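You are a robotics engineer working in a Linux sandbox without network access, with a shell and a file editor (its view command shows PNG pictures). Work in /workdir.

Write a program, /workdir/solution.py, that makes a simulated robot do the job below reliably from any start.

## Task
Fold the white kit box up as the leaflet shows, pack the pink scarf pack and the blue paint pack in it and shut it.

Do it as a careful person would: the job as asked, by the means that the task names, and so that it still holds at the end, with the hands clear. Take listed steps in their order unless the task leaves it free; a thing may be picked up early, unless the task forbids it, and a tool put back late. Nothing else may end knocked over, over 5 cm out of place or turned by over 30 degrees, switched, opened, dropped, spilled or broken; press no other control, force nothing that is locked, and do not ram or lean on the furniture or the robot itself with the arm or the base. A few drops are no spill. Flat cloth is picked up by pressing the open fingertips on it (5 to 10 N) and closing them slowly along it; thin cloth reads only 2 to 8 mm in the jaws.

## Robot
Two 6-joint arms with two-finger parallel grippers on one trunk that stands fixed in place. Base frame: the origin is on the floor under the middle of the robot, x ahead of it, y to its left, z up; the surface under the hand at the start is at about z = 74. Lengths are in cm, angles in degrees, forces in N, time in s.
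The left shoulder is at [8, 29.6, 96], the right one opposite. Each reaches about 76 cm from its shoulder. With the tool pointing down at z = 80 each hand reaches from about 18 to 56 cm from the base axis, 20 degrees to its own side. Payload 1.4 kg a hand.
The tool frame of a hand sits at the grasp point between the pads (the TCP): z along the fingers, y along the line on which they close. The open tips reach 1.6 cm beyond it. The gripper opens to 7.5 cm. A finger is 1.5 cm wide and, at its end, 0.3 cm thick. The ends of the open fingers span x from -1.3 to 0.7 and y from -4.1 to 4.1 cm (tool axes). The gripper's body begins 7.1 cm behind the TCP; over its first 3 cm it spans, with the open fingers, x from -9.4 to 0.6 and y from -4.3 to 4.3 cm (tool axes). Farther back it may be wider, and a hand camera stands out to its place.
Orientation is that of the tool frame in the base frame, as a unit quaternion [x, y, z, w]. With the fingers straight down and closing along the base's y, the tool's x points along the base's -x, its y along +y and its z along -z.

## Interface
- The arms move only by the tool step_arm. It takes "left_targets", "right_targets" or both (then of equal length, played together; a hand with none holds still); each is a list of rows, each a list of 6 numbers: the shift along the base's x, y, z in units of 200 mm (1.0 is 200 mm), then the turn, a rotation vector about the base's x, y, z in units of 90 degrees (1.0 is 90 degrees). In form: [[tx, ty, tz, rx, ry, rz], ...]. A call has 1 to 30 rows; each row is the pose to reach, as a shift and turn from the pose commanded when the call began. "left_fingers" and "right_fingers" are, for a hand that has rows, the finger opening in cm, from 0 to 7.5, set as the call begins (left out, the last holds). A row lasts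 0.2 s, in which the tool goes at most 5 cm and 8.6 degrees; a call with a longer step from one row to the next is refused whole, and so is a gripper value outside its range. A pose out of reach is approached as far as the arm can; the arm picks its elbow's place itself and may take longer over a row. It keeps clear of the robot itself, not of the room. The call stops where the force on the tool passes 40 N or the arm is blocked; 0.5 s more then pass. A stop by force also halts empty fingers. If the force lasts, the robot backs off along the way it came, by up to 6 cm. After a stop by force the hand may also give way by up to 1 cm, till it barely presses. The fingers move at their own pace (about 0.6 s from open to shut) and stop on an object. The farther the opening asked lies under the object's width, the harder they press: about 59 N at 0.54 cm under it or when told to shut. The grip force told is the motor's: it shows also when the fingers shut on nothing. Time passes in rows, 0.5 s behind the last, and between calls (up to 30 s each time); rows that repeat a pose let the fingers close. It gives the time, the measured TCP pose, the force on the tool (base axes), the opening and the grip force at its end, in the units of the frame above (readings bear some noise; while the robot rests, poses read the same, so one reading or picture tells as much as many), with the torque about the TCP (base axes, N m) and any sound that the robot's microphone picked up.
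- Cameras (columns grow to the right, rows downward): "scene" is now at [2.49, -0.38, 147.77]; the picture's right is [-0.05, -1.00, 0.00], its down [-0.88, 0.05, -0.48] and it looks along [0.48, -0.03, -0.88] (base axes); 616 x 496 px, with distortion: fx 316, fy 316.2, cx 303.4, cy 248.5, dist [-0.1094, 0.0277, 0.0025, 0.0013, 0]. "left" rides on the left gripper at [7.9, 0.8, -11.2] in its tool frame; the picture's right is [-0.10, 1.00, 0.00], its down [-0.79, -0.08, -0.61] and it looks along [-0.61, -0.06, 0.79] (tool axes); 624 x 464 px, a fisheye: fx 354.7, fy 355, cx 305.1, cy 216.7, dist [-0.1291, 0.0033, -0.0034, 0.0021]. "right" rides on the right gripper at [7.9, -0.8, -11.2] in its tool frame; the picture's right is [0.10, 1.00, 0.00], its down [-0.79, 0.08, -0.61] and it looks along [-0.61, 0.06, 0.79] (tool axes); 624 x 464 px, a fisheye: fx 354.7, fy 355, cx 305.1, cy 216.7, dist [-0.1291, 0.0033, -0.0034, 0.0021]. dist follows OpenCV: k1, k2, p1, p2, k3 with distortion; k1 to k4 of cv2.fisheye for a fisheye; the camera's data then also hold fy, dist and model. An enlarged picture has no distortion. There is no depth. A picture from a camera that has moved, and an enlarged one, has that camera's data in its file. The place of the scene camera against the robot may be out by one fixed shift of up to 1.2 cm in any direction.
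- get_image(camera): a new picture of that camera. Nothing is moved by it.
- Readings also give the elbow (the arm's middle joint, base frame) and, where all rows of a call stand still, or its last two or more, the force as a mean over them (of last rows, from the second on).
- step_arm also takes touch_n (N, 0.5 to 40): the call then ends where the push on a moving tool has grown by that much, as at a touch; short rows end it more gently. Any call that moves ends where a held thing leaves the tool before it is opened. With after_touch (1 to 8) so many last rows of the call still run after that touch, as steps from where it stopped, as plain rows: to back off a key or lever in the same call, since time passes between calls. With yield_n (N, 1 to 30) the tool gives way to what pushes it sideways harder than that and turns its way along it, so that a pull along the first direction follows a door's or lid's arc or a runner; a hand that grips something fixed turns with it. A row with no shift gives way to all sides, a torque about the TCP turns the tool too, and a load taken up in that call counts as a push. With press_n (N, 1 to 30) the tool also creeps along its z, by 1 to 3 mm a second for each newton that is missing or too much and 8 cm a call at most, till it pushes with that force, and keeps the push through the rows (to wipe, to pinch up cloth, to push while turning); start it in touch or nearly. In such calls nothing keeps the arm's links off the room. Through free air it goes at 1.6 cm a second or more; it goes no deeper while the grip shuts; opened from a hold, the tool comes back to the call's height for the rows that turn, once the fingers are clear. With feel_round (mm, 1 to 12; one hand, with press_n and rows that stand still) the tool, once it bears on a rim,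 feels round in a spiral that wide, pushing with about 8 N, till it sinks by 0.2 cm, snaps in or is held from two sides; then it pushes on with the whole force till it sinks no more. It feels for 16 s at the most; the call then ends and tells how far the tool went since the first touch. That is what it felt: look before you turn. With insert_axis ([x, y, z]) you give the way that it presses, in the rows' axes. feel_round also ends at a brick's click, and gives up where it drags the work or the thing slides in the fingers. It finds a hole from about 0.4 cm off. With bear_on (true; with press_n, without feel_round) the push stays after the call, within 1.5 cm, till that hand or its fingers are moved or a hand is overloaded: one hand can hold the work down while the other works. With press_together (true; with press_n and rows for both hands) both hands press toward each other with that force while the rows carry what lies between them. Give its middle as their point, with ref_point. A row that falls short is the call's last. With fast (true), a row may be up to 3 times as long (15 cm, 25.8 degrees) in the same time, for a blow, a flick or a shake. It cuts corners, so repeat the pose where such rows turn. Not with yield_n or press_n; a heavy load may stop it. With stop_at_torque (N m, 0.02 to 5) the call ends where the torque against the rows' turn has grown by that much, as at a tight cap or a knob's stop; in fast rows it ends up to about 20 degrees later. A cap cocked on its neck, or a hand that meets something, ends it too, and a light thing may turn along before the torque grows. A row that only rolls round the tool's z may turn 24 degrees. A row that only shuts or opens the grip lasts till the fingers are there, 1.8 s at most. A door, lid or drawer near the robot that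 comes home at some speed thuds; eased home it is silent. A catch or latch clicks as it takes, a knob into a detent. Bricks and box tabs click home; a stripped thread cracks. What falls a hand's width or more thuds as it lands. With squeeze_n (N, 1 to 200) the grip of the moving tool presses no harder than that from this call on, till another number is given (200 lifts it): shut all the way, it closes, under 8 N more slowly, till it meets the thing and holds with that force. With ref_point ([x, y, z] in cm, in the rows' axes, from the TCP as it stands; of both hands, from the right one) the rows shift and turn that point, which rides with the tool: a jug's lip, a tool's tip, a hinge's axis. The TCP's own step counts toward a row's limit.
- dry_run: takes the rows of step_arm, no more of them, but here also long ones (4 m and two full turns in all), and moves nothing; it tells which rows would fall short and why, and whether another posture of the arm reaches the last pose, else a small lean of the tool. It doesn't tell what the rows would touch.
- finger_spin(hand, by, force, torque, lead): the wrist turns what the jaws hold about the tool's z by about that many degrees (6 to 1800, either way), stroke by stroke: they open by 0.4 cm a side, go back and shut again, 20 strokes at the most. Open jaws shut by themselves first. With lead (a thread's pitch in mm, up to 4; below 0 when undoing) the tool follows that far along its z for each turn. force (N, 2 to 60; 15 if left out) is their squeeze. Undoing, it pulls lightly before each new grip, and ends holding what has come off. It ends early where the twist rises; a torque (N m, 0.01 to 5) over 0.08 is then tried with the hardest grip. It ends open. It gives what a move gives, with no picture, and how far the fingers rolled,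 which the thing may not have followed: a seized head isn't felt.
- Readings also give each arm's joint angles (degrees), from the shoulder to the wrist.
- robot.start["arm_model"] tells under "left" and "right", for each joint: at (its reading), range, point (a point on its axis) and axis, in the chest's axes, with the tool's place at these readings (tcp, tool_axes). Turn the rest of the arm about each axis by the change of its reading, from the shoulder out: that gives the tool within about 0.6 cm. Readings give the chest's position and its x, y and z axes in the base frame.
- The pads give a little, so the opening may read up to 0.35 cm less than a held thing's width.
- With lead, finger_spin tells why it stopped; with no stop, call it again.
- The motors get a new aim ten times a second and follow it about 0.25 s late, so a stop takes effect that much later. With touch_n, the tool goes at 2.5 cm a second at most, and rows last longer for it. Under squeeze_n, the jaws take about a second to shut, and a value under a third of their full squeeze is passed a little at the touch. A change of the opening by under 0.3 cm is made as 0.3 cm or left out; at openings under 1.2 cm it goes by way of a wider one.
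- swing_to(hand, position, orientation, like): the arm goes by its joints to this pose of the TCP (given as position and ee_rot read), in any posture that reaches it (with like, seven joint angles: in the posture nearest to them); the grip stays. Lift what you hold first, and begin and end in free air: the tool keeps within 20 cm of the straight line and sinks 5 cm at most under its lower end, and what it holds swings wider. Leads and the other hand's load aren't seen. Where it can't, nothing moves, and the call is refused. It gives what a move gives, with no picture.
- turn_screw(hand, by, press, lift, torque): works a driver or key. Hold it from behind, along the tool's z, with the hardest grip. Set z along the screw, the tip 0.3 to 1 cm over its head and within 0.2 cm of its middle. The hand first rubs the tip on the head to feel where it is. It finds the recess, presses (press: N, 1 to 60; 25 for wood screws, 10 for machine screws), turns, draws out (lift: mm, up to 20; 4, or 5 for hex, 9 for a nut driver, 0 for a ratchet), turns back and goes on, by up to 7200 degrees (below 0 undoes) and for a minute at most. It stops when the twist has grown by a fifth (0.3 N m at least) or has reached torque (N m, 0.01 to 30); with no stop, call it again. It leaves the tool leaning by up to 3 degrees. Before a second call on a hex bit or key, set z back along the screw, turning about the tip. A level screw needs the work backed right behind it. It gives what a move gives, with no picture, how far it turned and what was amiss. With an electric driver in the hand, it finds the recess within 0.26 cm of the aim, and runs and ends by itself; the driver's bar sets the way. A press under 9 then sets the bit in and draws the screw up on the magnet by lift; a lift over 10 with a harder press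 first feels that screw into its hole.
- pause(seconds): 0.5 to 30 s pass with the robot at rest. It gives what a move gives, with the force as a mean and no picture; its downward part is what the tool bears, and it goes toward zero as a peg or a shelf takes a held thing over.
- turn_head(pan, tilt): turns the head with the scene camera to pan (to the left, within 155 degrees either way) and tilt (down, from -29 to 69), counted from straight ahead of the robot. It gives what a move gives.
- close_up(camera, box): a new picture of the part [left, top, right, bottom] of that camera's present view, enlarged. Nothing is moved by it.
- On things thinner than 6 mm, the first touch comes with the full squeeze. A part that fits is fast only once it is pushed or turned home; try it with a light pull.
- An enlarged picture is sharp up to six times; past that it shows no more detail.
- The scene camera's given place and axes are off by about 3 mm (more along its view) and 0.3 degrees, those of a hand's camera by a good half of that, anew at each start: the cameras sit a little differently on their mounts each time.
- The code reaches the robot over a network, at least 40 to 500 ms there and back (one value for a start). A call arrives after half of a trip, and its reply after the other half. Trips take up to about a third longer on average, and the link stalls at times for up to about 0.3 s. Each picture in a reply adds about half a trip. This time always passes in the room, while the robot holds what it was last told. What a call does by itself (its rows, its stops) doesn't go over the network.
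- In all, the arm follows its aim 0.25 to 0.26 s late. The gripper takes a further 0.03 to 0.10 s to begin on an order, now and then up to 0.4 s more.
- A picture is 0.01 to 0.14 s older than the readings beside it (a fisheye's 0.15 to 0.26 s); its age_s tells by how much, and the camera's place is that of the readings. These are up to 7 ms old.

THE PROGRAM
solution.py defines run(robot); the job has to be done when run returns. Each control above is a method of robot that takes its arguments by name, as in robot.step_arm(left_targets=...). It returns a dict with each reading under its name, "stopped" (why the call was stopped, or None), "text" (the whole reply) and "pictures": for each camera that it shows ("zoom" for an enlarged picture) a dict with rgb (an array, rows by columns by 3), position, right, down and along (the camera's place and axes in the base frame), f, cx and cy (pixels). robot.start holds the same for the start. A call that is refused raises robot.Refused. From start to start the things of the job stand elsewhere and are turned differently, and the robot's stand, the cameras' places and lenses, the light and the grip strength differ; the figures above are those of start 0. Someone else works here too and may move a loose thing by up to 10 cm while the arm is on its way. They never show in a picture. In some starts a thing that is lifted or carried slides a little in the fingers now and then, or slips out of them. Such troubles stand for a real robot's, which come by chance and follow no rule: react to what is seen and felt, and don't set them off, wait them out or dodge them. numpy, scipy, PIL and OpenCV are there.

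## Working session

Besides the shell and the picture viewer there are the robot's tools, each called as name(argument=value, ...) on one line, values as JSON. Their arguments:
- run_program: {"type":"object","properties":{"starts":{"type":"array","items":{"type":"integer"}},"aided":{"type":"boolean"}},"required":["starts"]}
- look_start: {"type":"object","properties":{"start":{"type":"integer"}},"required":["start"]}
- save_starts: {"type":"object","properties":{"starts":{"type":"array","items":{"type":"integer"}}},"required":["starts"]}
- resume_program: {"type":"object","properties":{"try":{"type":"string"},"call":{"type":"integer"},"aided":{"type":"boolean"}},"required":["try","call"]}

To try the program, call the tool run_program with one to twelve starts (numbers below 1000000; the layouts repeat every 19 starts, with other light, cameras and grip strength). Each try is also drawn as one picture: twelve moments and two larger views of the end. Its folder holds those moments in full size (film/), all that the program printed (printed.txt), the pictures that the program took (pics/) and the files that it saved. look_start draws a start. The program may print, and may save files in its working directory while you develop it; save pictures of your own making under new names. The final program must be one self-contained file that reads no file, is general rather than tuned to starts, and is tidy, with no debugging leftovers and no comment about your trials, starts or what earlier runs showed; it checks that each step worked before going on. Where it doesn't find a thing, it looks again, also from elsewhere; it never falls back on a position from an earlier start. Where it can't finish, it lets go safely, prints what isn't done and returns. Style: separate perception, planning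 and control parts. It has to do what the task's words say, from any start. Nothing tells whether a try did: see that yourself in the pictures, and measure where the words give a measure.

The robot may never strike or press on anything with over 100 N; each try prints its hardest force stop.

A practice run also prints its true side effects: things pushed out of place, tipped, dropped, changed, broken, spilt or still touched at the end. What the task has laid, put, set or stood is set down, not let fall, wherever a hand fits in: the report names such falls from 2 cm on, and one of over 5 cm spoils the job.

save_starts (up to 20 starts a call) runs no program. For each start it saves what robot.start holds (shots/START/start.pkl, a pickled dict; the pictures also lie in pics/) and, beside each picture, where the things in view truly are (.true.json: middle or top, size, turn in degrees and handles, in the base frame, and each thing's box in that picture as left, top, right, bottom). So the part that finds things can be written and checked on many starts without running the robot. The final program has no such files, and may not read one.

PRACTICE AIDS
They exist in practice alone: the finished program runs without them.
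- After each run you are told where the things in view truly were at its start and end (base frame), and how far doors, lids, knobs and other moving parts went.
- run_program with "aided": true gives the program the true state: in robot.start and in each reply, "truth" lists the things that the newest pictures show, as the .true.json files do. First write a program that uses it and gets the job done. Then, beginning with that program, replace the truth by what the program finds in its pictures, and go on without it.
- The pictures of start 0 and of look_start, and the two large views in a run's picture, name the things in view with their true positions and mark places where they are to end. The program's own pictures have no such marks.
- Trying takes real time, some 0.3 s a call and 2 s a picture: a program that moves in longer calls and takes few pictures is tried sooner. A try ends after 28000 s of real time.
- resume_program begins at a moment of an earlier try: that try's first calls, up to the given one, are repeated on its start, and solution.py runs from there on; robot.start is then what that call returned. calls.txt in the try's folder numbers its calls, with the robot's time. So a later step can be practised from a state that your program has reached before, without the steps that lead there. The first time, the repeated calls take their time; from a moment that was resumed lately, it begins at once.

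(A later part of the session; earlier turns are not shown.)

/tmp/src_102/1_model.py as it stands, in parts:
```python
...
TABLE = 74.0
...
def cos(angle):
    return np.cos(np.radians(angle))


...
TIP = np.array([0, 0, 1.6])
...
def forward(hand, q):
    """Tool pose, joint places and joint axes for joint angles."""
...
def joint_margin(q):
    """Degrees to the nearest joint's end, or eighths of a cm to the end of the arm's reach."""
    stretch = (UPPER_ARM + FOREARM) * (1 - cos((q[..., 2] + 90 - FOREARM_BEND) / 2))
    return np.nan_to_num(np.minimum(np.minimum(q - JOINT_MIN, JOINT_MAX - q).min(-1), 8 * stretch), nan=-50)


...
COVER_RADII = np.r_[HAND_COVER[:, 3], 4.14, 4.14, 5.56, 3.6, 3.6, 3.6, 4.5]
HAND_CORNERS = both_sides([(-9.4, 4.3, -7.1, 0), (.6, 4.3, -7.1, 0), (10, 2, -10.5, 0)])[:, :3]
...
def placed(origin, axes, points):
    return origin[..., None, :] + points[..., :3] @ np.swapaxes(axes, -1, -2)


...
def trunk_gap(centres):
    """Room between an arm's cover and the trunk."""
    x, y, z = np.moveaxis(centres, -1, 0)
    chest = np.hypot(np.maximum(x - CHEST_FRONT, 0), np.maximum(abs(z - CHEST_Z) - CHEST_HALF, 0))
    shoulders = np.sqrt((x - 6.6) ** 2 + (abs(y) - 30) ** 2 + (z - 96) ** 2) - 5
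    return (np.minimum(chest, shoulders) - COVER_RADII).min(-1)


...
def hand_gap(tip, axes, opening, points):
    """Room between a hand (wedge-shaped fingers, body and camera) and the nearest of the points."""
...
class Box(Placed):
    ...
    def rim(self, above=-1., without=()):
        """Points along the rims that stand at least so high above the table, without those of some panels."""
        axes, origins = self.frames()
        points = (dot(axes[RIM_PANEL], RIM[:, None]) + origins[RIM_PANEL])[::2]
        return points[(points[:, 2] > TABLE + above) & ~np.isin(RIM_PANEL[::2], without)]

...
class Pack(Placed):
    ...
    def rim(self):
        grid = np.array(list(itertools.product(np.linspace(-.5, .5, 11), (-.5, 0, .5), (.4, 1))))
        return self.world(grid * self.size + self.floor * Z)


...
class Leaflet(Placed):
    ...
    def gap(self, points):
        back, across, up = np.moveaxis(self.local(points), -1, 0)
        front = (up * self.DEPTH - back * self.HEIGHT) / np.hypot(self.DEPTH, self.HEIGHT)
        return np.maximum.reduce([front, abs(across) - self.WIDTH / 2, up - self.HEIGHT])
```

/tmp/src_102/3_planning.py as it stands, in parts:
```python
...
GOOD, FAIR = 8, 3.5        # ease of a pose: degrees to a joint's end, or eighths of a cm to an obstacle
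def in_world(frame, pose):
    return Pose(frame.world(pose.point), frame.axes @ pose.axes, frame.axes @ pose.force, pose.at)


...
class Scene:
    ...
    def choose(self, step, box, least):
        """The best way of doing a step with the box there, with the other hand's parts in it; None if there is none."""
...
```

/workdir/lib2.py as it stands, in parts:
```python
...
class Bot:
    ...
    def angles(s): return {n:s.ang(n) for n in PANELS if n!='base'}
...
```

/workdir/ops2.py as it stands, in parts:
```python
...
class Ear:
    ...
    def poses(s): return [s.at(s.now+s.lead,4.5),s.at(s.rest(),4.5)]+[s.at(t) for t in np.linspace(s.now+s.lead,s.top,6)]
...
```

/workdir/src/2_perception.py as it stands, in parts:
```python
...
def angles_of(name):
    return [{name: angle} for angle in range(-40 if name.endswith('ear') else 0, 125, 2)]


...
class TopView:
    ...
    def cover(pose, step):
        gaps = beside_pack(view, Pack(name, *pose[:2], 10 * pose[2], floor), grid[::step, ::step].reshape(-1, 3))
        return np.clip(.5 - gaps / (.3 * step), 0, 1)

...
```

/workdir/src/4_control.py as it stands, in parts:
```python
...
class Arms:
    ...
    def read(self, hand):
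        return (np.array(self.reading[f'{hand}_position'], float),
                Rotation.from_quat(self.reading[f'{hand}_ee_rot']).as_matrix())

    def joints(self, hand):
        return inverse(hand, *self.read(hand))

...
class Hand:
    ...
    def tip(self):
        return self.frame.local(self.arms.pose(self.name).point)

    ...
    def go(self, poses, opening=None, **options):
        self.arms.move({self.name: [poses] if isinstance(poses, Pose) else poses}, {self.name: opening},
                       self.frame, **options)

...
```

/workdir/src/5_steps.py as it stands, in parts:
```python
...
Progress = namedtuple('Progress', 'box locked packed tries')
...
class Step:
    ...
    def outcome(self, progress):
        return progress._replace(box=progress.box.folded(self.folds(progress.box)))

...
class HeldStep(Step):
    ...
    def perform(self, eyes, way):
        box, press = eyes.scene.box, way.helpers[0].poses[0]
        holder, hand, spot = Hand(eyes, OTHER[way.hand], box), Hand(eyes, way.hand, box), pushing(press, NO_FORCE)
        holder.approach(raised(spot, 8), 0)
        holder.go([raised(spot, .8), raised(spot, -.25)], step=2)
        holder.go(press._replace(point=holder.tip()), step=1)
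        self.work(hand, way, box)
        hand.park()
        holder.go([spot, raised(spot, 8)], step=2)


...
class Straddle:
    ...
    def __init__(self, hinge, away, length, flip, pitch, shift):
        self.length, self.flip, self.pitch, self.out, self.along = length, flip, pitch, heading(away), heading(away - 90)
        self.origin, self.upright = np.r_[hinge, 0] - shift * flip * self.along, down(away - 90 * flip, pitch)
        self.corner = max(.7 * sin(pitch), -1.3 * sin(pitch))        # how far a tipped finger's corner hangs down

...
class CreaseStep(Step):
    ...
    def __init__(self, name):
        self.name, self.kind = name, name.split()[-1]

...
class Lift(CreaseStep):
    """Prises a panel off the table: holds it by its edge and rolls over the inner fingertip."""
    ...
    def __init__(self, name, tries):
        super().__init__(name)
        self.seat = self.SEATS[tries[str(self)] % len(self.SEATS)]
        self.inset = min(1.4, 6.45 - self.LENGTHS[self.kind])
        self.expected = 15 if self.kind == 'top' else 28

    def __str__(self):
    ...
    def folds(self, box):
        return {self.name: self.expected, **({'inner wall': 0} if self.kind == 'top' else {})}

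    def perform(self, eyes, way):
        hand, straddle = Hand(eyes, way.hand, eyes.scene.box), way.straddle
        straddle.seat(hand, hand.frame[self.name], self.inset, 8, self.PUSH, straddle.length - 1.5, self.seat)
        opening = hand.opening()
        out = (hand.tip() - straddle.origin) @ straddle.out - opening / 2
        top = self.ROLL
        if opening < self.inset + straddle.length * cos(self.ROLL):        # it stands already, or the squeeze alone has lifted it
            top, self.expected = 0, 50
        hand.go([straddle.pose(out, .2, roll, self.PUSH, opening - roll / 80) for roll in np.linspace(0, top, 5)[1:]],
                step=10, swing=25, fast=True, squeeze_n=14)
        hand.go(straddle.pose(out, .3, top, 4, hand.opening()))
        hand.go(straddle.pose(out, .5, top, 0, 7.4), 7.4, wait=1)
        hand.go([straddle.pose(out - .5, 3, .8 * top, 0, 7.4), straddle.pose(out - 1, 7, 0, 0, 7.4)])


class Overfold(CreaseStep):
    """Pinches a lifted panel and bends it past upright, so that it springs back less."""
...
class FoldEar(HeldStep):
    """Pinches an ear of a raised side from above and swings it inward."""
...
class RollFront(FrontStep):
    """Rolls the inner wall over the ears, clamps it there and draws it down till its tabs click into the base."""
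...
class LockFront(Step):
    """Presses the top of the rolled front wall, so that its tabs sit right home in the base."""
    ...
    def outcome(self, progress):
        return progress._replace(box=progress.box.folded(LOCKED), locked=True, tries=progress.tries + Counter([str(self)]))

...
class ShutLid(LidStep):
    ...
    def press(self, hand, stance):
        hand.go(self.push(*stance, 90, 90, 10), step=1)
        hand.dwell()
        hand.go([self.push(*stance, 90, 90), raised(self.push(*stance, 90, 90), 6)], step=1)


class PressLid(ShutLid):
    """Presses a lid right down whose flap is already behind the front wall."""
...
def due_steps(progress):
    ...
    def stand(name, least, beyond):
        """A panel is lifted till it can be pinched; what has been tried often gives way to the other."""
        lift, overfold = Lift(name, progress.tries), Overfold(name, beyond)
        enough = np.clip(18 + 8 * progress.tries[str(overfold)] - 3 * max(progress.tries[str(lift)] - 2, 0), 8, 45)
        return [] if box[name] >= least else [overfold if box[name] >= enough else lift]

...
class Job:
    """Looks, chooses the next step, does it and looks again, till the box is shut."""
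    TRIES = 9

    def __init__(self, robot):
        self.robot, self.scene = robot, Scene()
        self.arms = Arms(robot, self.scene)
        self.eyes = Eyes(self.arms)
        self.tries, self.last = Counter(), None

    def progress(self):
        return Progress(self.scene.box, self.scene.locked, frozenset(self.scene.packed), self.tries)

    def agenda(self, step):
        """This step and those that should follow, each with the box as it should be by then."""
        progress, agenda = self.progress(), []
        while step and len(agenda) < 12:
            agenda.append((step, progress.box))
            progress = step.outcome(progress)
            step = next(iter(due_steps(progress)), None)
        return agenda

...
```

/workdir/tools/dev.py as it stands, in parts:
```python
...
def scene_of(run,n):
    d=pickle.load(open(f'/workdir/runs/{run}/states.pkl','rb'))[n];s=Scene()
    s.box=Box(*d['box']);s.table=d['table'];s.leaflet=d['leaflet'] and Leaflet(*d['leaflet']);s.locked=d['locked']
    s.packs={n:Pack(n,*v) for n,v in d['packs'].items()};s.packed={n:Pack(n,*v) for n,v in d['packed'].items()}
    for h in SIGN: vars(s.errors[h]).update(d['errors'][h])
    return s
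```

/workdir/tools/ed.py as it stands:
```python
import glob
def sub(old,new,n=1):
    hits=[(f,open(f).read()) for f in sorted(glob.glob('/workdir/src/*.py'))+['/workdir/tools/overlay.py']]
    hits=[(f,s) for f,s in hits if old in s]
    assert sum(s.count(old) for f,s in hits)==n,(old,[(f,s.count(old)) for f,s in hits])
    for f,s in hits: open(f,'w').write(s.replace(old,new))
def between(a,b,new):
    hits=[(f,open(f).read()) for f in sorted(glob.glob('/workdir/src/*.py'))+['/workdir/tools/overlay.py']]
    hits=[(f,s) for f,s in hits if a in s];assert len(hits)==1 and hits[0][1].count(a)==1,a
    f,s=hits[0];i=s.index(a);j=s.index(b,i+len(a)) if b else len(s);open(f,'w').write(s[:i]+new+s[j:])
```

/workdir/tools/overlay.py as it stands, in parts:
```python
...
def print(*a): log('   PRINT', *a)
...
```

View /tmp/m.png

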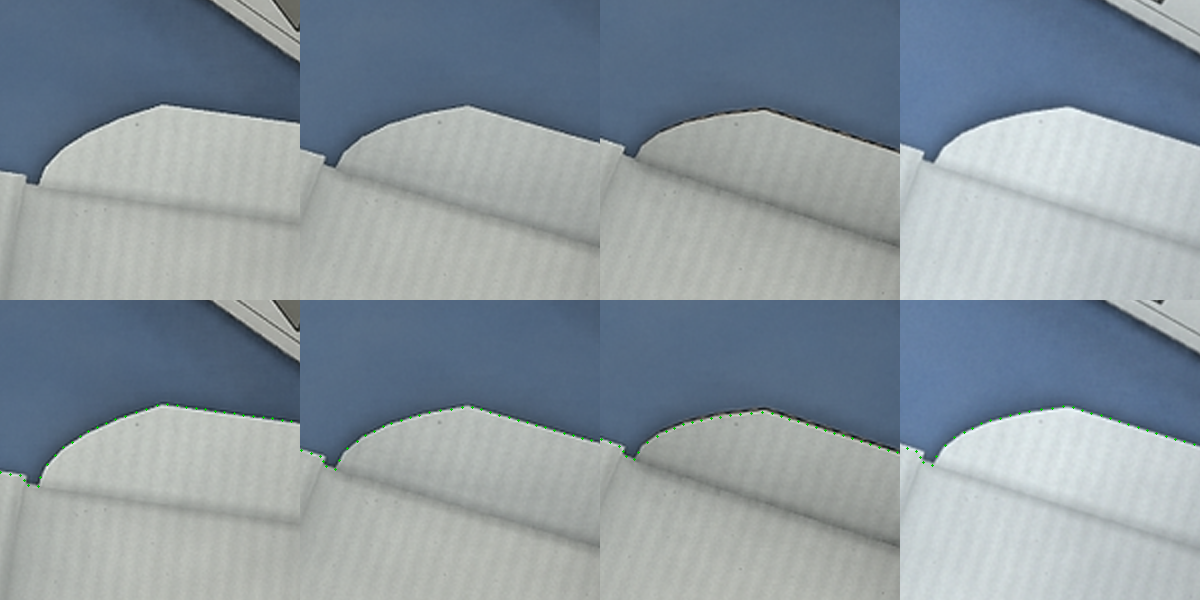

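```bash
cd /workdir; grep -n "tries" tools/*.py src/*.py | cut -c1-190; python3 tools/lg.py 114_start221 385 425 | cut -c1-250; python3 tools/lg.py 114_start220 510 545 | cut -c1-250;  python3 tools/lg.py 114_start221 t 390 | cut -c1-220 | head -12
```

```text
tools/overlay.py:51:                heard=job.arms.heard, tries=dict(job.tries), true=dict(TRUE))
tools/overlay.py:64:    if CONFIG.get('stop') and CONFIG['stop'] in str(step) or sum(self.tries.values()) > CONFIG.get('steps', 999): raise Trouble('dev stop')
tools/sim.py:13:    job=Job.__new__(Job);job.scene,j=scene_for(k,seed);s=job.scene;job.tries,job.last=Counter(),None;out=[];t0=time.time()
tools/sim.py:18:            step,way=job.plan(steps);job.tries[str(step)]+=1
tools/sim.py:19:            if job.tries[str(step)]>12: raise Trouble('loop '+str(step))
src/5_steps.py:5:Progress = namedtuple('Progress', 'box locked packed tries')
src/5_steps.py:148:    def __init__(self, name, tries):
src/5_steps.py:150:        self.seat = self.SEATS[tries[str(self)] % len(self.SEATS)]
src/5_steps.py:509:        return progress._replace(box=progress.box.folded(LOCKED), locked=True, tries=progress.tries + Counter([str(self)]))
src/5_steps.py:979:        lift, overfold = Lift(name, progress.tries), Overfold(name, beyond)
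src/5_steps.py:980:        enough = np.clip(18 + 8 * progress.tries[str(overfold)] - 3 * max(progress.tries[str(lift)] - 2, 0), 8, 45)
src/5_steps.py:985:        return [step] if box[step.name] < (88 if 'wing' in step.name else 85) - progress.tries[str(step)] else []
src/5_steps.py:1000:    pressed = progress.tries[str(LockFront())]
src/5_steps.py:1002:        if box['front wall'] > 84 and curl(box) > 150 and pressed <= progress.tries[str(RollFront())]:
src/5_steps.py:1006:        lift = [Lift('wall top', progress.tries)] if front_edge(box)[2] < .8 else []
src/5_steps.py:1010:    if box['back wall'] + box['lid'] > max(174 - 3 * progress.tries[str(PressLid())], 166):
src/5_steps.py:1028:        self.tries, self.last = Counter(), None
src/5_steps.py:1031:        return Progress(self.scene.box, self.scene.locked, frozenset(self.scene.packed), self.tries)
src/5_steps.py:1140:            self.tries[str(step)] += 1
src/5_steps.py:1141:            if self.tries[str(step)] > self.TRIES * (1 + isinstance(step, Slide)):
== 114_start221
=> @(30 -12 74) LFE=61
390 crease L front ear R e30 c4 f-1 p0 l0 | hold (-16 -6) e10 c12 !STOP[395] the arm was blocked (hand on so !! stopped in row 11 (left hand): the arm was blocked (hand on something =>
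403 crease L front ear R e30 c10 f-1 p0 l0 | hold (-16 -6) e10 c12 !STOP[408] the arm was blocked (hand on so !! stopped in row 11 (left hand): the arm was blocked (hand on something =>
416 slide box R e30 c0 to=(30.0 -10.0 61.7) grip=(0.0 -8.8 2.9) w=3.5
== 114_start220
=> @(36 -4 70)
   MOVED blue (47 10) (40 -5) (40 -5)
518 lift flap R e11 c6 f-1 p-5 !reach[row 2: the arm would meet the robo] !! out of reach =>
529 lift flap R e11 c12 f-1 p-5 !reach[row 2: the arm would meet the robo] !! out of reach =>
540 slide box R e30 c0 to=(44.0 0.0 57.7) grip=(0.0 8.7 2.9) w=3.5
[390] 556s > crease the left front ear right e30 c4 flip=-1 pitch=0 lead=0 | hold (-16 -6) e10 c12
 [392] l (-16.0 -6.1 8.4)w0.00 F (-10 -7 -1) box (-0.5 -0.8 0.2) 0 
 [394] l (-16.1 -6.1 0.5)w0.00 F (-0 -0 1) box (-0.5 -0.8 0.2) 0 
 [395] STOP stopped in row 11 (left hand): the arm was blocked (hand on something 
 [395] l (-16.4 -6.4 0.9)w0.00 F (-2 -1 -1) box (-0.5 -0.8 0.2) 0 
 [396] l (-16.5 -6.3 0.7)w0.00 F (-1 -3 -0) box (-0.5 -0.8 0.2) 0 
 [397] r (-25.5 -5.3 22.3)w0.00 F (0 -0 -0) box (-0.5 -0.8 0.2) 0 
 PRINT crease the left front ear: stopped in row 11 (left hand): the arm was blocked (hand on something outside); the commanded pose is now the measur
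 [398] l (-16.5 -6.4 0.9)w0.00 F (4 3 1) box (-0.5 -0.8 0.2) 0 
 [399] l (-16.4 -6.4 8.4)w0.00 F (-11 -8 -1) box (-0.5 -0.8 0.2) 0 
 [401] l (47.5 15.8 22.4)w0.00 F (2 -5 2) box (-0.5 -0.8 0.2) 0 
[402] 567s =: at (30.2 -12.1 73.7) err (-0.7 0.6 -0.3) FW=-0/0
```

```bash
cd /workdir; sed -n '/^class Arms/,/^class Eyes/p' src/4_control.py
```

```text
class Arms:
    """Moves the hands along true poses, allowing for the arms' errors and their softness."""

    def __init__(self, robot, scene):
        self.robot, self.scene, self.reading = robot, scene, robot.start
        self.command = {hand: self.read(hand) for hand in SIGN}
        self.parked, self.adrift = dict.fromkeys(SIGN, False), set()
        self.heard = ''

    def call(self, control, **arguments):
        reply = getattr(self.robot, control)(**arguments)
        if 'left_position' in reply:
            self.reading = reply
        self.heard += ' '.join(line for line in reply['text'].splitlines() if line.startswith('heard'))
        return reply

    def clicks(self):
        return self.heard.count('click')

    def read(self, hand):
        return (np.array(self.reading[f'{hand}_position'], float),
                Rotation.from_quat(self.reading[f'{hand}_ee_rot']).as_matrix())

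    def joints(self, hand):
        return inverse(hand, *self.read(hand))

    def opening(self, hand):
        return self.reading[f'{hand}_gripper_width']

    def pose(self, hand):
        """Where the middle of the fingertips truly is."""
        tcp, axes = self.scene.errors[hand].true_pose(self.joints(hand))
        return Pose(tcp + axes @ TIP, axes)

    def aim(self, hand, pose):
        """The pose to command so that the hand takes this true pose and exerts its force."""
        q = self.scene.errors[hand].joints_for(pose.point - pose.axes @ pose.at, pose.axes)
        if joint_margin(q) < -3:
            raise Retry('a pose is out of reach')
        return forward(hand, np.clip(give(hand, q, pose.force, pose.at)[0], JOINT_MIN + .5, JOINT_MAX - .5))[:2]

    def rows(self, paths, step, swing):
        """Cuts the hands' paths into rows of at most so many cm and degrees."""
        paths = {hand: [self.command[hand]] + path for hand, path in paths.items()}
        rows = {hand: [] for hand in paths}
        for k in range(1, len(next(iter(paths.values())))):
            moves = {hand: (path[k][0] - path[k - 1][0], turn_vector(path[k][1] @ path[k - 1][1].T))
                     for hand, path in paths.items()}
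            count = int(max(max(norm(shift) / step, norm(spin) / swing) for shift, spin in moves.values()) + .9999)
            for (hand, (shift, spin)), share in itertools.product(moves.items(), np.linspace(0, 1, max(count, 1) + 1)[1:]):
                rows[hand].append((paths[hand][k - 1][0] + share * shift, turn(share * spin) @ paths[hand][k - 1][1]))
        return rows

    def play(self, paths, openings=None, step=4., swing=8., wait=0, **options):
        """Plays commanded poses for one or both hands; `wait` rows more let the fingers close."""
        rows = {hand: path + path[-1:] * wait for hand, path in self.rows(paths, step, swing).items()}
        fingers = {f'{hand}_fingers': float(np.clip(opening, 0, 7.5))
                   for hand, opening in (openings or {}).items() if opening is not None}
        self.parked.update(dict.fromkeys(paths, False))
        for first in range(0, len(next(iter(rows.values()))), 20):
            targets = {f'{hand}_targets': [
                np.r_[(tcp - self.command[hand][0]) / 20, turn_vector(axes @ self.command[hand][1].T) / 90].tolist()
                for tcp, axes in path[first:first + 20]] for hand, path in rows.items()}
            reply = self.call('step_arm', **targets, **fingers, **options)
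            short = [hand for hand in SIGN if reply['stopped'] or f'{hand} hand out of reach' in reply['text']]
            self.command.update({hand: path[first:first + 20][-1] for hand, path in rows.items()})
            self.command.update({hand: self.read(hand) for hand in short})
            if short:
                self.adrift.update(short)
                for hand in short:
                    with suppress(self.robot.Refused):
                        self.settle(hand)
                return reply['stopped'] or 'out of reach'
        return None

    def move(self, paths, openings=None, frame=None, **options):
        """Moves hands along lists of true poses, given in a frame or else in the base frame."""
        paths = {hand: [self.aim(hand, in_world(frame, pose) if frame else pose) for pose in path]
                 for hand, path in paths.items()}
        holding = {hand: [self.command[hand]] for hand in SIGN if hand not in paths and not self.parked[hand]}
        stop = self.play(paths, openings, **options)
        for again in (False, True):
            turned = stop and 'left the' in stop and not self.scene.carried        # a panel has turned in the fingers
            if turned or stop and 'force' in stop and not again:                   # or a fingertip has snagged for a moment
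                if holding:
                    self.play(holding, step=2)
                lead = next(iter(paths))
                tcp, axes = self.command[lead]
                nearest = int(np.argmin([norm(p - tcp) + norm(turn_vector(a @ axes.T)) / 10 for p, a in paths[lead]]))
                stop = self.play({hand: path[nearest:] for hand, path in paths.items()}, openings, **options)
        if stop and (stop != 'out of reach' or any(
                norm(self.command[hand][0] - path[-1][0]) > 1.5 for hand, path in paths.items())):
            raise Retry(stop)

    def grip(self, hand, opening, squeeze=200, wait=2):
        self.play({hand: [self.command[hand]]}, {hand: opening}, wait=wait, squeeze_n=squeeze)

    def relax(self, hand):
        """Stops pressing."""
        self.play({hand: [self.read(hand)]}, step=1)

    def travel(self, hand, pose, opening=None, least_room=-.3):
        """Takes a hand through free air to a true pose."""
        goal = inverse(hand, *self.aim(hand, pose))
        start = np.clip(inverse(hand, *self.command[hand]), JOINT_MIN, JOINT_MAX)
        other = balls(forward(OTHER[hand], self.joints(OTHER[hand])))
        width = self.opening(hand) if opening is None else opening
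        path, room = self.scene.route(hand, start, goal, width, other, self.scene.carried)
        if room < least_room:
            raise Retry('no clear path')
        stop = self.play({hand: list(zip(*forward(hand, path)[:2]))}, {hand: opening}, step=4.8, swing=8.4)
        if stop and (stop != 'out of reach' or norm(self.command[hand][0] - forward(hand, goal).tcp) > 1.5):
            raise Retry(stop)

    def park(self, hand):
        """Parks a hand; after a stop, when the command is known only roughly, it is given anew as a whole pose."""
        if not self.parked[hand]:
            self.travel(hand, PARK[hand], least_room=-2.5)
            self.parked[hand] = True
        if hand in self.adrift:
            self.settle(hand)

    def settle(self, hand):
        """Gives a hand's command anew as a whole pose, since after a stop it is known only roughly."""
        tcp, axes = self.command[hand]
        self.call('swing_to', hand=hand, position=tcp.tolist(), orientation=Rotation.from_matrix(axes).as_quat().tolist(),
                  like=self.reading[f'{hand}_joint angles'])
        self.adrift.remove(hand)

    def withdraw(self, hand):
        """Lets go, stands the hand as upright as can be about its fingertips, lifts it and parks it."""
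        if not self.parked[hand]:
            self.relax(hand)
            if .08 < self.opening(hand) < 6:
                self.grip(hand, self.opening(hand) + 2.5)
            point, axes = self.pose(hand)[:2]
            upright = unit(np.cross(axes[:, 2], -Z)) * np.degrees(np.arccos(np.clip(-axes[2, 2], -1, 1)))
            for rise, share in itertools.product((8, 5, 3), (1, .7, .4, 0)):
                poses = [Pose(point + up * Z, turn(share * upright) @ axes) for up in (1.5, rise)]
                if point[2] + rise < TABLE + 14 and self.scene.ease(hand, *stacked(poses)).min() > 0:
                    with suppress(Retry):
                        self.play({hand: [self.aim(hand, pose) for pose in poses]}, step=1.5, swing=6)
                        break
        self.park(hand)


class Eyes:
```

```bash
cd /workdir; sed -n '/^class Scene/,/    def room/p' src/3_planning.py; grep -n "def hand_gap" -B16 -A22 src/1_model.py; ls runs/114_start221/film | head -20
```

```text
class Scene:
    """What is known of the table, the things on it and the arms' errors."""

    def __init__(self):
        self.table = self.box = self.leaflet = self.carried = None
        self.packs, self.packed = {}, {}           # still loose; packed, and given in the box's frame
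        self.locked = False                        # the front wall's tabs have clicked home
        self.errors = {hand: ArmError(hand) for hand in SIGN}
        self.failures = []                         # steps and ways that have failed with the box in its present place

    def without(self, names):
        """This scene with some of the loose packs taken away."""
        scene = copy.copy(self)
        scene.packs = {name: pack for name, pack in self.packs.items() if name not in names}
        return scene

    def loose_points(self, but=None):
        return np.concatenate([np.zeros((0, 3))] + [pack.rim() for name, pack in self.packs.items() if name != but])

    def joints(self, hand, tcp, axes):
        """Roughly the joint readings at these true poses."""
        return inverse(hand, tcp - self.errors[hand].shift, axes) - self.errors[hand].offset

    def ease(self, hand, tcp, axes, forces=NO_FORCE):
        """How far poses are from the joints' ends, the trunk, the table, the leaflet and being too soft."""
        q = self.joints(hand, tcp, axes)
        ease = np.array(joint_margin(q))
        within = ease > 0
        chain = forward(hand, q[within])
        centres = cover(chain)
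        gap = fixture_gap(chain, centres)
        if self.leaflet:
            centres = centres + (tcp[within] - chain.tcp)[:, None]
            gap = np.minimum(gap, (self.leaflet.gap(centres) - COVER_RADII).min(-1))
        ease[within] = np.minimum(ease[within], 8 * gap)
        if forces.any():
            command, lag = give(hand, q[within], forces[within])
            ease[within] = np.minimum.reduce([ease[within], GOOD + 4 + MOST_LAG - lag, 8 * trunk_gap(cover(forward(hand, command)))])
        return ease

    def rate(self, ways, places):
        """The ease of each way (columns) with the box at each place (rows of x, y, yaw)."""
        origins, turned = np.c_[places[:, :2], np.full(len(places), TABLE)], rot(Z, places[:, 2])
        ratings = np.tile([float(way.limit) for way in ways], (len(places), 1))
        for column, way in enumerate(ways):
            if len(way.feet):
                ratings[:, column] = np.minimum(way.limit, -8 * outside(self.table, placed(origins, turned, way.feet)).max(1))
        for hand, key in itertools.product(SIGN, range(max((len(way.poses) for way in ways), default=0))):
            columns = np.flatnonzero([way.hand == hand and key < len(way.poses) for way in ways])
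            rows, picks = np.nonzero(ratings[:, columns] > 0)
            if len(rows):
                poses = [ways[column].poses[key] for column in columns]
                (tcp, axes), forces = stacked(poses), np.array([pose.force for pose in poses])
                ease = self.ease(hand, origins[rows] + dot(turned[rows], tcp[picks, None]), turned[rows] @ axes[picks],
                                 dot(turned[rows], forces[picks, None]))
                ratings[rows, columns[picks]] = np.minimum(ratings[rows, columns[picks]], ease)
        return ratings

    def way_balls(self, ways, box):
        """The arm's balls at each key pose of these ways of one hand."""
        tcp, axes = stacked([pose for way in ways for pose in way.poses])
        q = self.errors[ways[0].hand].joints_for(box.world(tcp), box.axes @ axes)
        return balls(forward(ways[0].hand, q.reshape(len(ways), -1, 6)))

    def ranked(self, ways, box, least):
        """The ways that are easy enough with the box there, best first."""
        ease = self.rate(ways, np.array([[box.x, box.y, box.yaw]]))[0]
        for way, value in zip(ways, ease):
            way.ease = value
        return sorted((way for way in ways if way.ease >= least),
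                      key=lambda way: way.cost - 2 * min(way.ease, 12) - .4 * min(way.ease, 25))

    def promising(self, step, ways, box):
        """Makes the ways dearer that have failed once with the box there, and drops those that have failed twice."""
        failed = [way for name, way in self.failures if name == str(step) and box is self.box]
        faults = [sum(map(way.resembles, failed)) for way in ways]
        for way, count in zip(ways, faults):
            way.cost += 6 * count
        return [way for way, count in zip(ways, faults) if count < 2]

    def choose(self, step, box, least):
        """The best way of doing a step with the box there, with the other hand's parts in it; None if there is none."""
        loose, roles = self.loose_points(step.pack), {}

        def helper(way, batches, keys):
            taken = self.way_balls([way], box)[:, keys]
            for batch, wanted in batches:
                apart = np.flatnonzero(arm_gap(wanted, taken).min(1) > 1.5 + least / 8)
                if len(apart):
                    return batch[apart[0]]
            return None

        def batched(ways):
            ways = self.ranked(ways, box, least)[:900]
            return [(ways[k:k + 60], self.way_balls(ways[k:k + 60], box)) for k in range(0, len(ways), 60)]

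        for way in self.ranked(self.promising(step, step.ways(self, box), box), box, least)[:20]:
            tcp, axes = stacked([in_world(box, pose) for pose in way.poses])
            if hand_gap(tcp + axes @ TIP, axes, way.opening, loose).min() < .6:
                continue
            other = OTHER[way.hand]
            if other not in roles:
                roles[other] = [(batched(ways), keys) for ways, keys in step.roles(self, box, other)]
            way.helpers = [helper(way, *role) for role in roles[other]]
            if all(way.helpers):
                return way
        return None

    def room(self, box, places):
240-
241-def trunk_gap(centres):
242-    """Room between an arm's cover and the trunk."""
243-    x, y, z = np.moveaxis(centres, -1, 0)
244-    chest = np.hypot(np.maximum(x - CHEST_FRONT, 0), np.maximum(abs(z - CHEST_Z) - CHEST_HALF, 0))
245-    shoulders = np.sqrt((x - 6.6) ** 2 + (abs(y) - 30) ** 2 + (z - 96) ** 2) - 5
246-    return (np.minimum(chest, shoulders) - COVER_RADII).min(-1)
247-
248-
249-def fixture_gap(chain, centres):
250-    """Room between an arm (with its cover) and the trunk, and under the arm and the hand's body."""
251-    lowest = np.minimum((centres[..., 2] - COVER_RADII)[..., len(HAND_COVER):].min(-1),
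252-                        placed(chain.tcp, chain.axes, HAND_CORNERS)[..., 2].min(-1))
253-    return np.minimum(trunk_gap(centres), lowest - TABLE)
254-
255-
256:def hand_gap(tip, axes, opening, points):
257-    """Room between a hand (wedge-shaped fingers, body and camera) and the nearest of the points."""
258-    if not len(points):
259-        return np.full(tip.shape[:-1], 99.)
260-    local = (points - tip[..., None, :]) @ axes
261-    x, y, back = local[..., 0], abs(local[..., 1]) - np.asarray(opening)[..., None] / 2, -local[..., 2]
262-    finger = np.maximum.reduce([x - .7, -.68 * (x + .5 + 1.05 * back), -y, y - np.clip(.3 + .28 * back, .3, 2.3),
263-                                -back, back - 8.7])
264-    body = np.maximum.reduce([abs(x + 4.6) - 6, abs(local[..., 1]) - 5, 8.7 - back, back - 22])
265-    camera = norm(local - [8.3, 0, -13.6]) - 2.6
266-    return np.minimum.reduce([finger, body, camera]).min(-1)
267-
268-
269-class ArmError:
270-    """How the true pose of a tool differs from its readings: joint offsets, sag and a shift."""
271-    SAG = np.array([0, .05, .15, .35, 1.2, 0])                 # degrees per N m
272-    SPREAD = np.r_[[2] * 6, .01, .05, .07, .2, .4, .01, 1.2, 1.2, .4, .3, .3, [.15] * 3, [.2] * 3]
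273-
274-    def __init__(self, hand, values=np.zeros(len(SPREAD))):
275-        self.hand = hand
276-        self.offset, self.sag, self.shift, tilt, self.camera_shift, camera_turn = np.split(values, [6, 12, 15, 17, 20])
277-        self.tilt, self.camera_turn = turn(np.r_[tilt, 0]), turn(camera_turn)
278-
00_0s.png
01_163s.png
02_290s.png
03_540s.png
04_825s.png
05_980s.png
06_995s.png
07_1024s.png
08_1124s.png
09_1254s.png
10_1318s.png
11_1435s.png
```

```bash
cd /workdir; cat > /tmp/b.py <<'E'
exec(open('tools/dev.py').read())
s=scene_of('114_start221',390); w=s.choose(FoldEar('left front ear',150),s.box,GOOD) or s.choose(FoldEar('left front ear',150),s.box,FAIR)
h=w.helpers[0]; p=in_world(s.box,h.poses[0]); print(h.hand,h.ease,h.cost,p.point,'\n',p.axes)
tcp=p.point-p.axes@TIP; q=s.joints('left',tcp,p.axes); ch=forward('left',q); c=cover(ch)
print('q',q,'margin',joint_margin(q)); print('corners z',placed(ch.tcp,ch.axes,HAND_CORNERS)[:,2]-TABLE); print('cover z',c[:,2]-COVER_RADII-TABLE); print('trunk',trunk_gap(c),'leaf',(s.leaflet.gap(c)-COVER_RADII).min())
print(HAND_CORNERS, s.box.angles); print('gap',hand_gap(p.point,p.axes,0,s.box.rim(1.2)))
E
python3 /tmp/b.py; grep -l "arm was blocked" runs/1[01]*/log.txt | tr '\n' ' '; grep -h -B6 "STOP.*arm was blocked" runs/1[01]*/log.txt | grep -E "^\[[0-9]+\] [0-9]+s >|STOP" | cut -c1-120
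```

```text
left 10.420966030222537 12.414237628792211 [ 31.46 -29.07  74.25] 
 [[ 0.98  0.09  0.2 ]
 [ 0.18 -0.87 -0.46]
 [ 0.13  0.48 -0.87]]
q [  69.91   74.46   45.43   33.08   90.71 -102.57] margin 15.43137822918223
corners z [ 8.34  4.54  9.43  5.64 12.48 10.71]
cover z [ 1.02 -1.58  4.92  0.83  5.41  1.27  0.32 -3.08  7.58  4.4  10.4  10.18 11.34 14.63 16.51 20.22 21.97 23.72 24.57]
trunk 4.760514450068953 leaf 6.836627041872145
[[ -9.4   4.3  -7.1]
 [ -9.4  -4.3  -7.1]
 [  0.6   4.3  -7.1]
 [  0.6  -4.3  -7.1]
 [ 10.    2.  -10.5]
 [ 10.   -2.  -10.5]] {'base': 0.0, 'front wall': np.float64(-0.31076831281610523), 'wall top': np.float64(12.8478393932407), 'inner wall': np.float64(-3.4702144132378643), 'back wall': np.float64(-1.7460635509144211), 'lid': np.float64(1.8516668877136113), 'flap': np.float64(0.41693256780850396), 'right side': np.float64(87.91725451888989), 'right front ear': np.float64(89.53974621161228), 'right back ear': np.float64(88.62527992107829), 'right wing': np.float64(-2.60029379183565), 'left side': np.float64(87.33153691475144), 'left front ear': np.float64(62.4162403959802), 'left back ear': np.float64(87.05348041872921), 'left wing': np.float64(2.2300676873084706)}
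gap 1.2232202964009735
runs/103_start41/log.txt runs/103_start50/log.txt runs/103_start64/log.txt runs/108_start120/log.txt runs/108_start145/log.txt runs/108_start155/log.txt runs/113_start145/log.txt runs/113_start155/log.txt runs/113_start41/log.txt runs/114_start221/log.txt runs/114_start224/log.txt [382] 490s > crease the left front ear right e28 c4 flip=-1 pitch=0 lead=0 | hold (-16 -6) e9 c16
   [387] STOP stopped in row 11 (left hand): the arm was blocked (hand on something 
   [273] STOP stopped in row 19 (right hand): the held thing left the tool; the comm
   [276] STOP stopped in row 6 (left hand): the arm was blocked; the commanded pose 
[394] 532s > crease the left front ear right e30 c4 flip=-1 pitch=0 lead=0 | hold (-16 -6) e9 c14
   [399] STOP stopped in row 11 (left hand): the arm was blocked; the commanded pose
[230] 287s > lift the wall top right e9 c6 flip=1 pitch=0 at=(13.3 1.5) 
   [237] STOP stopped in row 4 (right hand): the arm was blocked (hand on something 
[333] 432s > lift the wall top right e11 c4 flip=-1 pitch=5 at=(13.3 -1.5) 
   [341] STOP stopped in row 4 (right hand): the arm was blocked (hand on something 
[280] 383s > fold the right front ear in right e13 c3 flip=1 pitch=15 lead=0 | hold (-16 -6) e9 c13
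   [285] STOP stopped in row 11 (left hand): the arm was blocked; the commanded pose
[391] 565s > fold the left front ear in right e10 c12 flip=1 pitch=0 lead=40 | hold (-16 -6) e12 c21
   [396] STOP stopped in row 11 (left hand): the arm was blocked (hand on something 
[404] 580s > fold the left front ear in right e10 c18 flip=1 pitch=0 lead=40 | hold (-16 -6) e12 c21
   [409] STOP stopped in row 11 (left hand): the arm was blocked (hand on something 
[274] 379s > lift the wall top right e9 c4 flip=-1 pitch=5 at=(13.3 -1.5) 
   [282] STOP stopped in row 4 (right hand): the arm was blocked (hand on something 
[380] 506s > lift the wall top right e9 c4 flip=-1 pitch=5 at=(13.3 -1.5) 
   [388] STOP stopped in row 4 (right hand): the arm was blocked (hand on something 
[397] 525s > lift the wall top right e9 c4 flip=1 pitch=5 at=(13.3 1.5) 
   [404] STOP stopped in row 4 (right hand): the arm was blocked (hand on something 
[232] 325s > fold the right front ear in right e21 c0 flip=1 pitch=0 lead=0 | hold (-16 -6) e10 c10
   [237] STOP stopped in row 11 (left hand): the arm was blocked (hand on something 
[276] 425s > lift the wall top right e9 c4 flip=1 pitch=5 at=(13.3 1.5) 
   [283] STOP stopped in row 4 (right hand): the arm was blocked; the commanded pose
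[379] 546s > crease the left front ear right e29 c4 flip=-1 pitch=0 lead=0 | hold (-16 -6) e11 c10
   [384] STOP stopped in row 11 (left hand): the arm was blocked (hand on something 
[390] 556s > crease the left front ear right e30 c4 flip=-1 pitch=0 lead=0 | hold (-16 -6) e10 c12
   [395] STOP stopped in row 11 (left hand): the arm was blocked (hand on something 
[403] 570s > crease the left front ear right e30 c10 flip=-1 pitch=0 lead=0 | hold (-16 -6) e10 c12
   [408] STOP stopped in row 11 (left hand): the arm was blocked (hand on something 
[247] 362s > lift the wall top right e12 c4 flip=1 pitch=5 at=(13.3 1.5) 
   [254] STOP stopped in row 4 (right hand): the arm was blocked (hand on something 
```

```bash
cd /workdir; cat > /tmp/e.py <<'E'
exec(open('tools/ed.py').read())
sub("Progress = namedtuple('Progress', 'box locked packed tries')\n", '''class Progress(namedtuple('Progress', 'box locked packed history')):
    """How far the job has got; the history names the steps that have been tried."""

    def tries(self, step, since=None):
        return list(itertools.takewhile(lambda name: name != str(since), reversed(self.history))).count(str(step))
''')
sub("""    def __init__(self, name, tries):
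        super().__init__(name)
        self.seat = self.SEATS[tries[str(self)] % len(self.SEATS)]
""","""    def __init__(self, name, progress):
        super().__init__(name)
        self.seat, self.standing = self.SEATS[progress.tries(self) % len(self.SEATS)], False
""")
sub("        self.expected = 15 if self.kind == 'top' else 28\n","")
sub("""        return {self.name: self.expected, **({'inner wall': 0} if self.kind == 'top' else {})}
""","""        if self.kind == 'top':
            return {self.name: 15, 'inner wall': 0}
        return {self.name: 50 if self.standing else 28}

    def doubts(self, box):
        return [[angles for angles in angles_of(self.name) if angles[self.name] >= 20 * self.standing]]
""")
sub("""        top = self.ROLL
        if opening < self.inset + straddle.length * cos(self.ROLL):        # it stands already, or the squeeze alone has lifted it
            top, self.expected = 0, 50
""","""        self.standing = opening < self.inset + straddle.length * cos(self.ROLL)
        top = 0 if self.standing else self.ROLL
""")
sub("tries=progress.tries + Counter([str(self)]))","history=(*progress.history, str(self)))")
sub("""        \"\"\"A panel is lifted till it can be pinched; what has been tried often gives way to the other.\"\"\"
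        lift, overfold = Lift(name, progress.tries), Overfold(name, beyond)
        enough = np.clip(18 + 8 * progress.tries[str(overfold)] - 3 * max(progress.tries[str(lift)] - 2, 0), 8, 45)
""","""        \"\"\"A panel is lifted till it can be pinched; where one of these fails, the other is tried sooner.\"\"\"
        lift, overfold = Lift(name, progress), Overfold(name, beyond)
        enough = np.clip(18 + 14 * progress.tries(overfold, since=lift) - 3 * max(progress.tries(lift, since=overfold) - 2, 0), 8, 45)
""")
sub("progress.tries[str(step)] else","progress.tries(step) else")
sub("progress.tries[str(LockFront())]","progress.tries(LockFront())")
sub("progress.tries[str(RollFront())]","progress.tries(RollFront())")
sub("progress.tries[str(PressLid())]","progress.tries(PressLid())")
sub("Lift('wall top', progress.tries)","Lift('wall top', progress)")
sub("self.tries, self.last = Counter(), None","self.history, self.last = [], None")
sub("frozenset(self.scene.packed), self.tries)","frozenset(self.scene.packed), tuple(self.history))")
sub("""            self.tries[str(step)] += 1
            if self.tries[str(step)] > self.TRIES""","""            self.history.append(str(step))
            if self.history.count(str(step)) > self.TRIES""")
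sub("TRIES = 9","TRIES = 12")
sub("tries=dict(job.tries)","history=list(job.history)")
sub("sum(self.tries.values())","len(self.history)")
sub("""        holder.go(press._replace(point=holder.tip()), step=1)
""","""        try:
            holder.go(press._replace(point=holder.tip()), step=1)
        except Retry:                                                      # a far-stretched arm lags too much for the whole force
            holder.go(press._replace(point=holder.tip(), force=.75 * press.force), step=1)
""")
E
python3 /tmp/e.py; sed -i 's/job.tries,job.last=Counter(),None/job.history,job.last=[],None/; s/job.tries\[str(step)\]+=1/job.history.append(str(step))/; s/job.tries\[str(step)\]>12/job.history.count(str(step))>12/' tools/sim.py; grep -n "Counter" src/*.py tools/*.py; sed -n 44,110p tools/overlay.py
```

```text
src/1_model.py:9:from collections import Counter, namedtuple
tools/body0.py:5:cnt=collections.Counter();B=[]
            s += f" {short(n)}={b[n]:.0f}" + (f"/{t:.0f}" if t is not None else ''); DEV[key] = (b[n], t or 0)
    log(s)
def dump(job):
    s = job.scene; P = lambda p: (p.x, p.y, p.yaw)
    return dict(n=DEV['n'], box=(*P(s.box), s.box.angles), table=s.table, leaflet=s.leaflet and P(s.leaflet), locked=s.locked,
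                packs={n: (*P(p), p.floor) for n, p in s.packs.items()}, packed={n: (*P(p), p.floor) for n, p in s.packed.items()},
                errors={h: vars(e) for h, e in s.errors.items()}, correction=job.eyes.correction, white=job.eyes.white,
                heard=job.arms.heard, history=list(job.history), true=dict(TRUE))
def restore(job, d):
    s = job.scene; s.box = Box(*d['box']); s.table = d['table']; s.leaflet = d['leaflet'] and Leaflet(*d['leaflet']); s.locked = d['locked']
    s.packs = {n: Pack(n, *v) for n, v in d['packs'].items()}; s.packed = {n: Pack(n, *v) for n, v in d['packed'].items()}
    for h in SIGN: vars(s.errors[h]).update(d['errors'][h])
    job.eyes.correction, job.eyes.white, job.arms.heard = d['correction'], d['white'], d['heard']
    job.arms.parked = dict.fromkeys(SIGN, True); DEV['n'] = d['n']; TRUE.update(d['true'])
STATES = {}
def save(job):
    STATES[DEV['n']] = pickle.loads(pickle.dumps(dump(job))); pickle.dump(STATES, open('states.pkl', 'wb'))
_attempt = Job.attempt
def attempt(self, step, way):
    save(self)
    if CONFIG.get('stop') and CONFIG['stop'] in str(step) or len(self.history) > CONFIG.get('steps', 999): raise Trouble('dev stop')
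    s = getattr(way, 'straddle', None)
    info = {k: v for k, v in vars(way).items() if k in ('flip', 'pitch', 'lead', 'v', 'grasp')}
    if s: info = dict(flip=s.flip, pitch=s.pitch, at=fmt(s.origin[:2]))
    if len(way.path): info = dict(to=fmt(way.path[-1]), grip=fmt(way.poses[0].point), w=way.opening)
    h = (way.helpers or [None])[0]
    log(f"[{DEV['n']}] {time.time() - DEV['t']:.0f}s > {step} {way.hand} e{way.ease:.0f} c{way.cost:.0f}", ' '.join(f'{k}={v}' for k, v in info.items()),
        (f"| {vars(h.fork)}" if hasattr(h, 'fork') else f"| hold {fmt(h.poses[0].point[:2], 0)}") + f' e{h.ease:.0f} c{h.cost:.0f}' + ''.join(f' press {fmt(g.poses[0].point[:2])} z{fmt(g.poses[0].axes[:, 2])} x{fmt(g.poses[0].axes[:, 0])} e{g.ease:.0f} c{g.cost:.0f}' for g in way.helpers[1:]) if h else '')
    DEV['trace'] = True
    try: _attempt(self, step, way)
    finally: DEV['trace'] = False
    report(self, '   =')
    if CONFIG.get('cheat'):
        s = self.scene
        s.box = s.box.folded({n: TRUE[n]['now'] for n in NAMES[1:] if n in TRUE and not (s.locked and n in LOCKED)})
Job.attempt = attempt
LOOKS = []
_look = Eyes.look
def look(self, box, doubts=()):
    zoom, views = self.zoom, []
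    self.zoom = lambda *a, **k: views.append(zoom(*a, **k)) or views[-1]
    try: _look(self, box, doubts)
    finally:
        del self.zoom
        b = self.scene.box
        LOOKS.append(dict(n=DEV['n'], hashes=[int(v.picture['rgb'].sum()) for v in views], before=(box.x, box.y, box.yaw, box.angles), doubts=doubts,
                          after=(b.x, b.y, b.yaw, b.angles), true=dict(TRUE), arms=views[-1].arms, correction=self.correction,
                          white=self.white['scene'], locked=self.scene.locked))
        pickle.dump(LOOKS, open('looks.pkl', 'wb'))
Eyes.look = look
_prepare = Job.prepare
def prepare(self):
    DEV['job'] = self
    if CONFIG.get('state'):
        restore(self, pickle.loads(base64.b64decode(CONFIG['state']))); self.eyes.whole()
        if CONFIG.get('look'): self.eyes.look(self.scene.box)
    else: _prepare(self)
    report(self, 'prepared'); s = self.scene
    for n, p in [('leaflet', s.leaflet)] + list(s.packs.items()):
        t = next((v for k, v in TRUE.items() if n in k), None)
        log('  ', n, p and fmt([p.x, p.y, p.yaw]), t and (t.get('centre'), t.get('yaw')))
Job.prepare = prepare
_look_round = Eyes.look_round
def look_round(self):
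    s = self.scene; old = dict(s.packs, leaflet=s.leaflet); _look_round(self)
    for n, p in dict(s.packs, leaflet=s.leaflet).items():
        t = next((v for k, v in TRUE.items() if n in k), None); o = old.get(n)
```

```bash
cd /workdir; grep -n "def outcome" -A4 src/5_steps.py; cat > /tmp/e.py <<'E'
exec(open('tools/ed.py').read())
sub("from collections import Counter, namedtuple","from collections import namedtuple")
sub("""        return [[angles for angles in angles_of(self.name) if angles[self.name] >= 20 * self.standing]]
""","""        least = 20 if self.standing and self.kind != 'top' else 0
        return [[angles for angles in angles_of(self.name) if angles[self.name] >= least]]
""")
sub(", history=(*progress.history, str(self)))",")")
sub("            progress = step.outcome(progress)\n","            progress = step.outcome(progress)._replace(history=(*progress.history, str(step)))\n")
E
python3 /tmp/e.py; cat tools/sim.py | sed -n 10,40p
```

```text
43:    def outcome(self, progress):
44-        return progress._replace(box=progress.box.folded(self.folds(progress.box)))
45-
46-    def folds(self, box):
47-        return {}
--
518:    def outcome(self, progress):
519-        return progress._replace(box=progress.box.folded(LOCKED), locked=True, history=(*progress.history, str(self)))
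520-
521-    def doubts(self, box):
522-        return [front_states()]
--
598:    def outcome(self, progress):
599-        return progress._replace(packed=progress.packed | {self.pack})
600-
601-    def perform(self, eyes, way):
602-        scene, table = eyes.scene, Placed(0, 0, 0)
    s.errors={h:ArmError(h,np.r_[j(6,1.6),np.zeros(6),j(3,.4),np.zeros(8)]) for h in SIGN}
    return s,j
def simulate(k,seed=0):
    job=Job.__new__(Job);job.scene,j=scene_for(k,seed);s=job.scene;job.history,job.last=[],None;out=[];t0=time.time()
    try:
        while True:
            steps=due_steps(job.progress())
            if not steps: break
            step,way=job.plan(steps);job.history.append(str(step))
            if job.history.count(str(step))>12: raise Trouble('loop '+str(step))
            e=min([way.ease]+[h.ease for h in way.helpers])
            if isinstance(step,Slide): s.box=s.box.at(*(way.path[-1]+j(3,.3)));out.append('S%s(%.0f,%.0f,%.0f)'%('p' if way.opening>7 else '',*way.path[-1]))
            elif isinstance(step,DrawPack):
                p=s.packs[step.pack];d=way.shift
                s.packs[p.name]=Pack(p.name,p.x+d[0],p.y+d[1],p.yaw);out.append('%s%s(%.0f,%.0f)'%('D' if way.opening else 'H',p.name[0],p.x+d[0],p.y+d[1]))
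            else:
                p=step.outcome(job.progress());s.box,s.locked=p.box,p.locked
                if isinstance(step,PutPack):
                    pose=way.poses[0];flip,pitch,off=way.grasp;yaw=atan(pose.axes[1,1],pose.axes[0,1])-90-flip
                    s.packed[step.pack]=Pack(step.pack,*(pose.point-off*heading(yaw+flip))[:2],yaw,CARD);del s.packs[step.pack]
                if e<GOOD or way.cost>19: out.append(f"{short(str(step).replace('the ',''))}:e{e:.0f}c{way.cost:.0f}")
            job.last=step
        res='OK'
    except Trouble as t: res='FAIL '+str(t)
    print(k,f'{time.time()-t0:.0f}s',' '.join(out),res,flush=True)
    return job
if __name__=='__main__':
    seed=next((int(a[5:]) for a in sys.argv if a.startswith('seed=')),0)
    for k in sys.argv[1:]:
        if k.isdigit(): simulate(int(k),seed)
```

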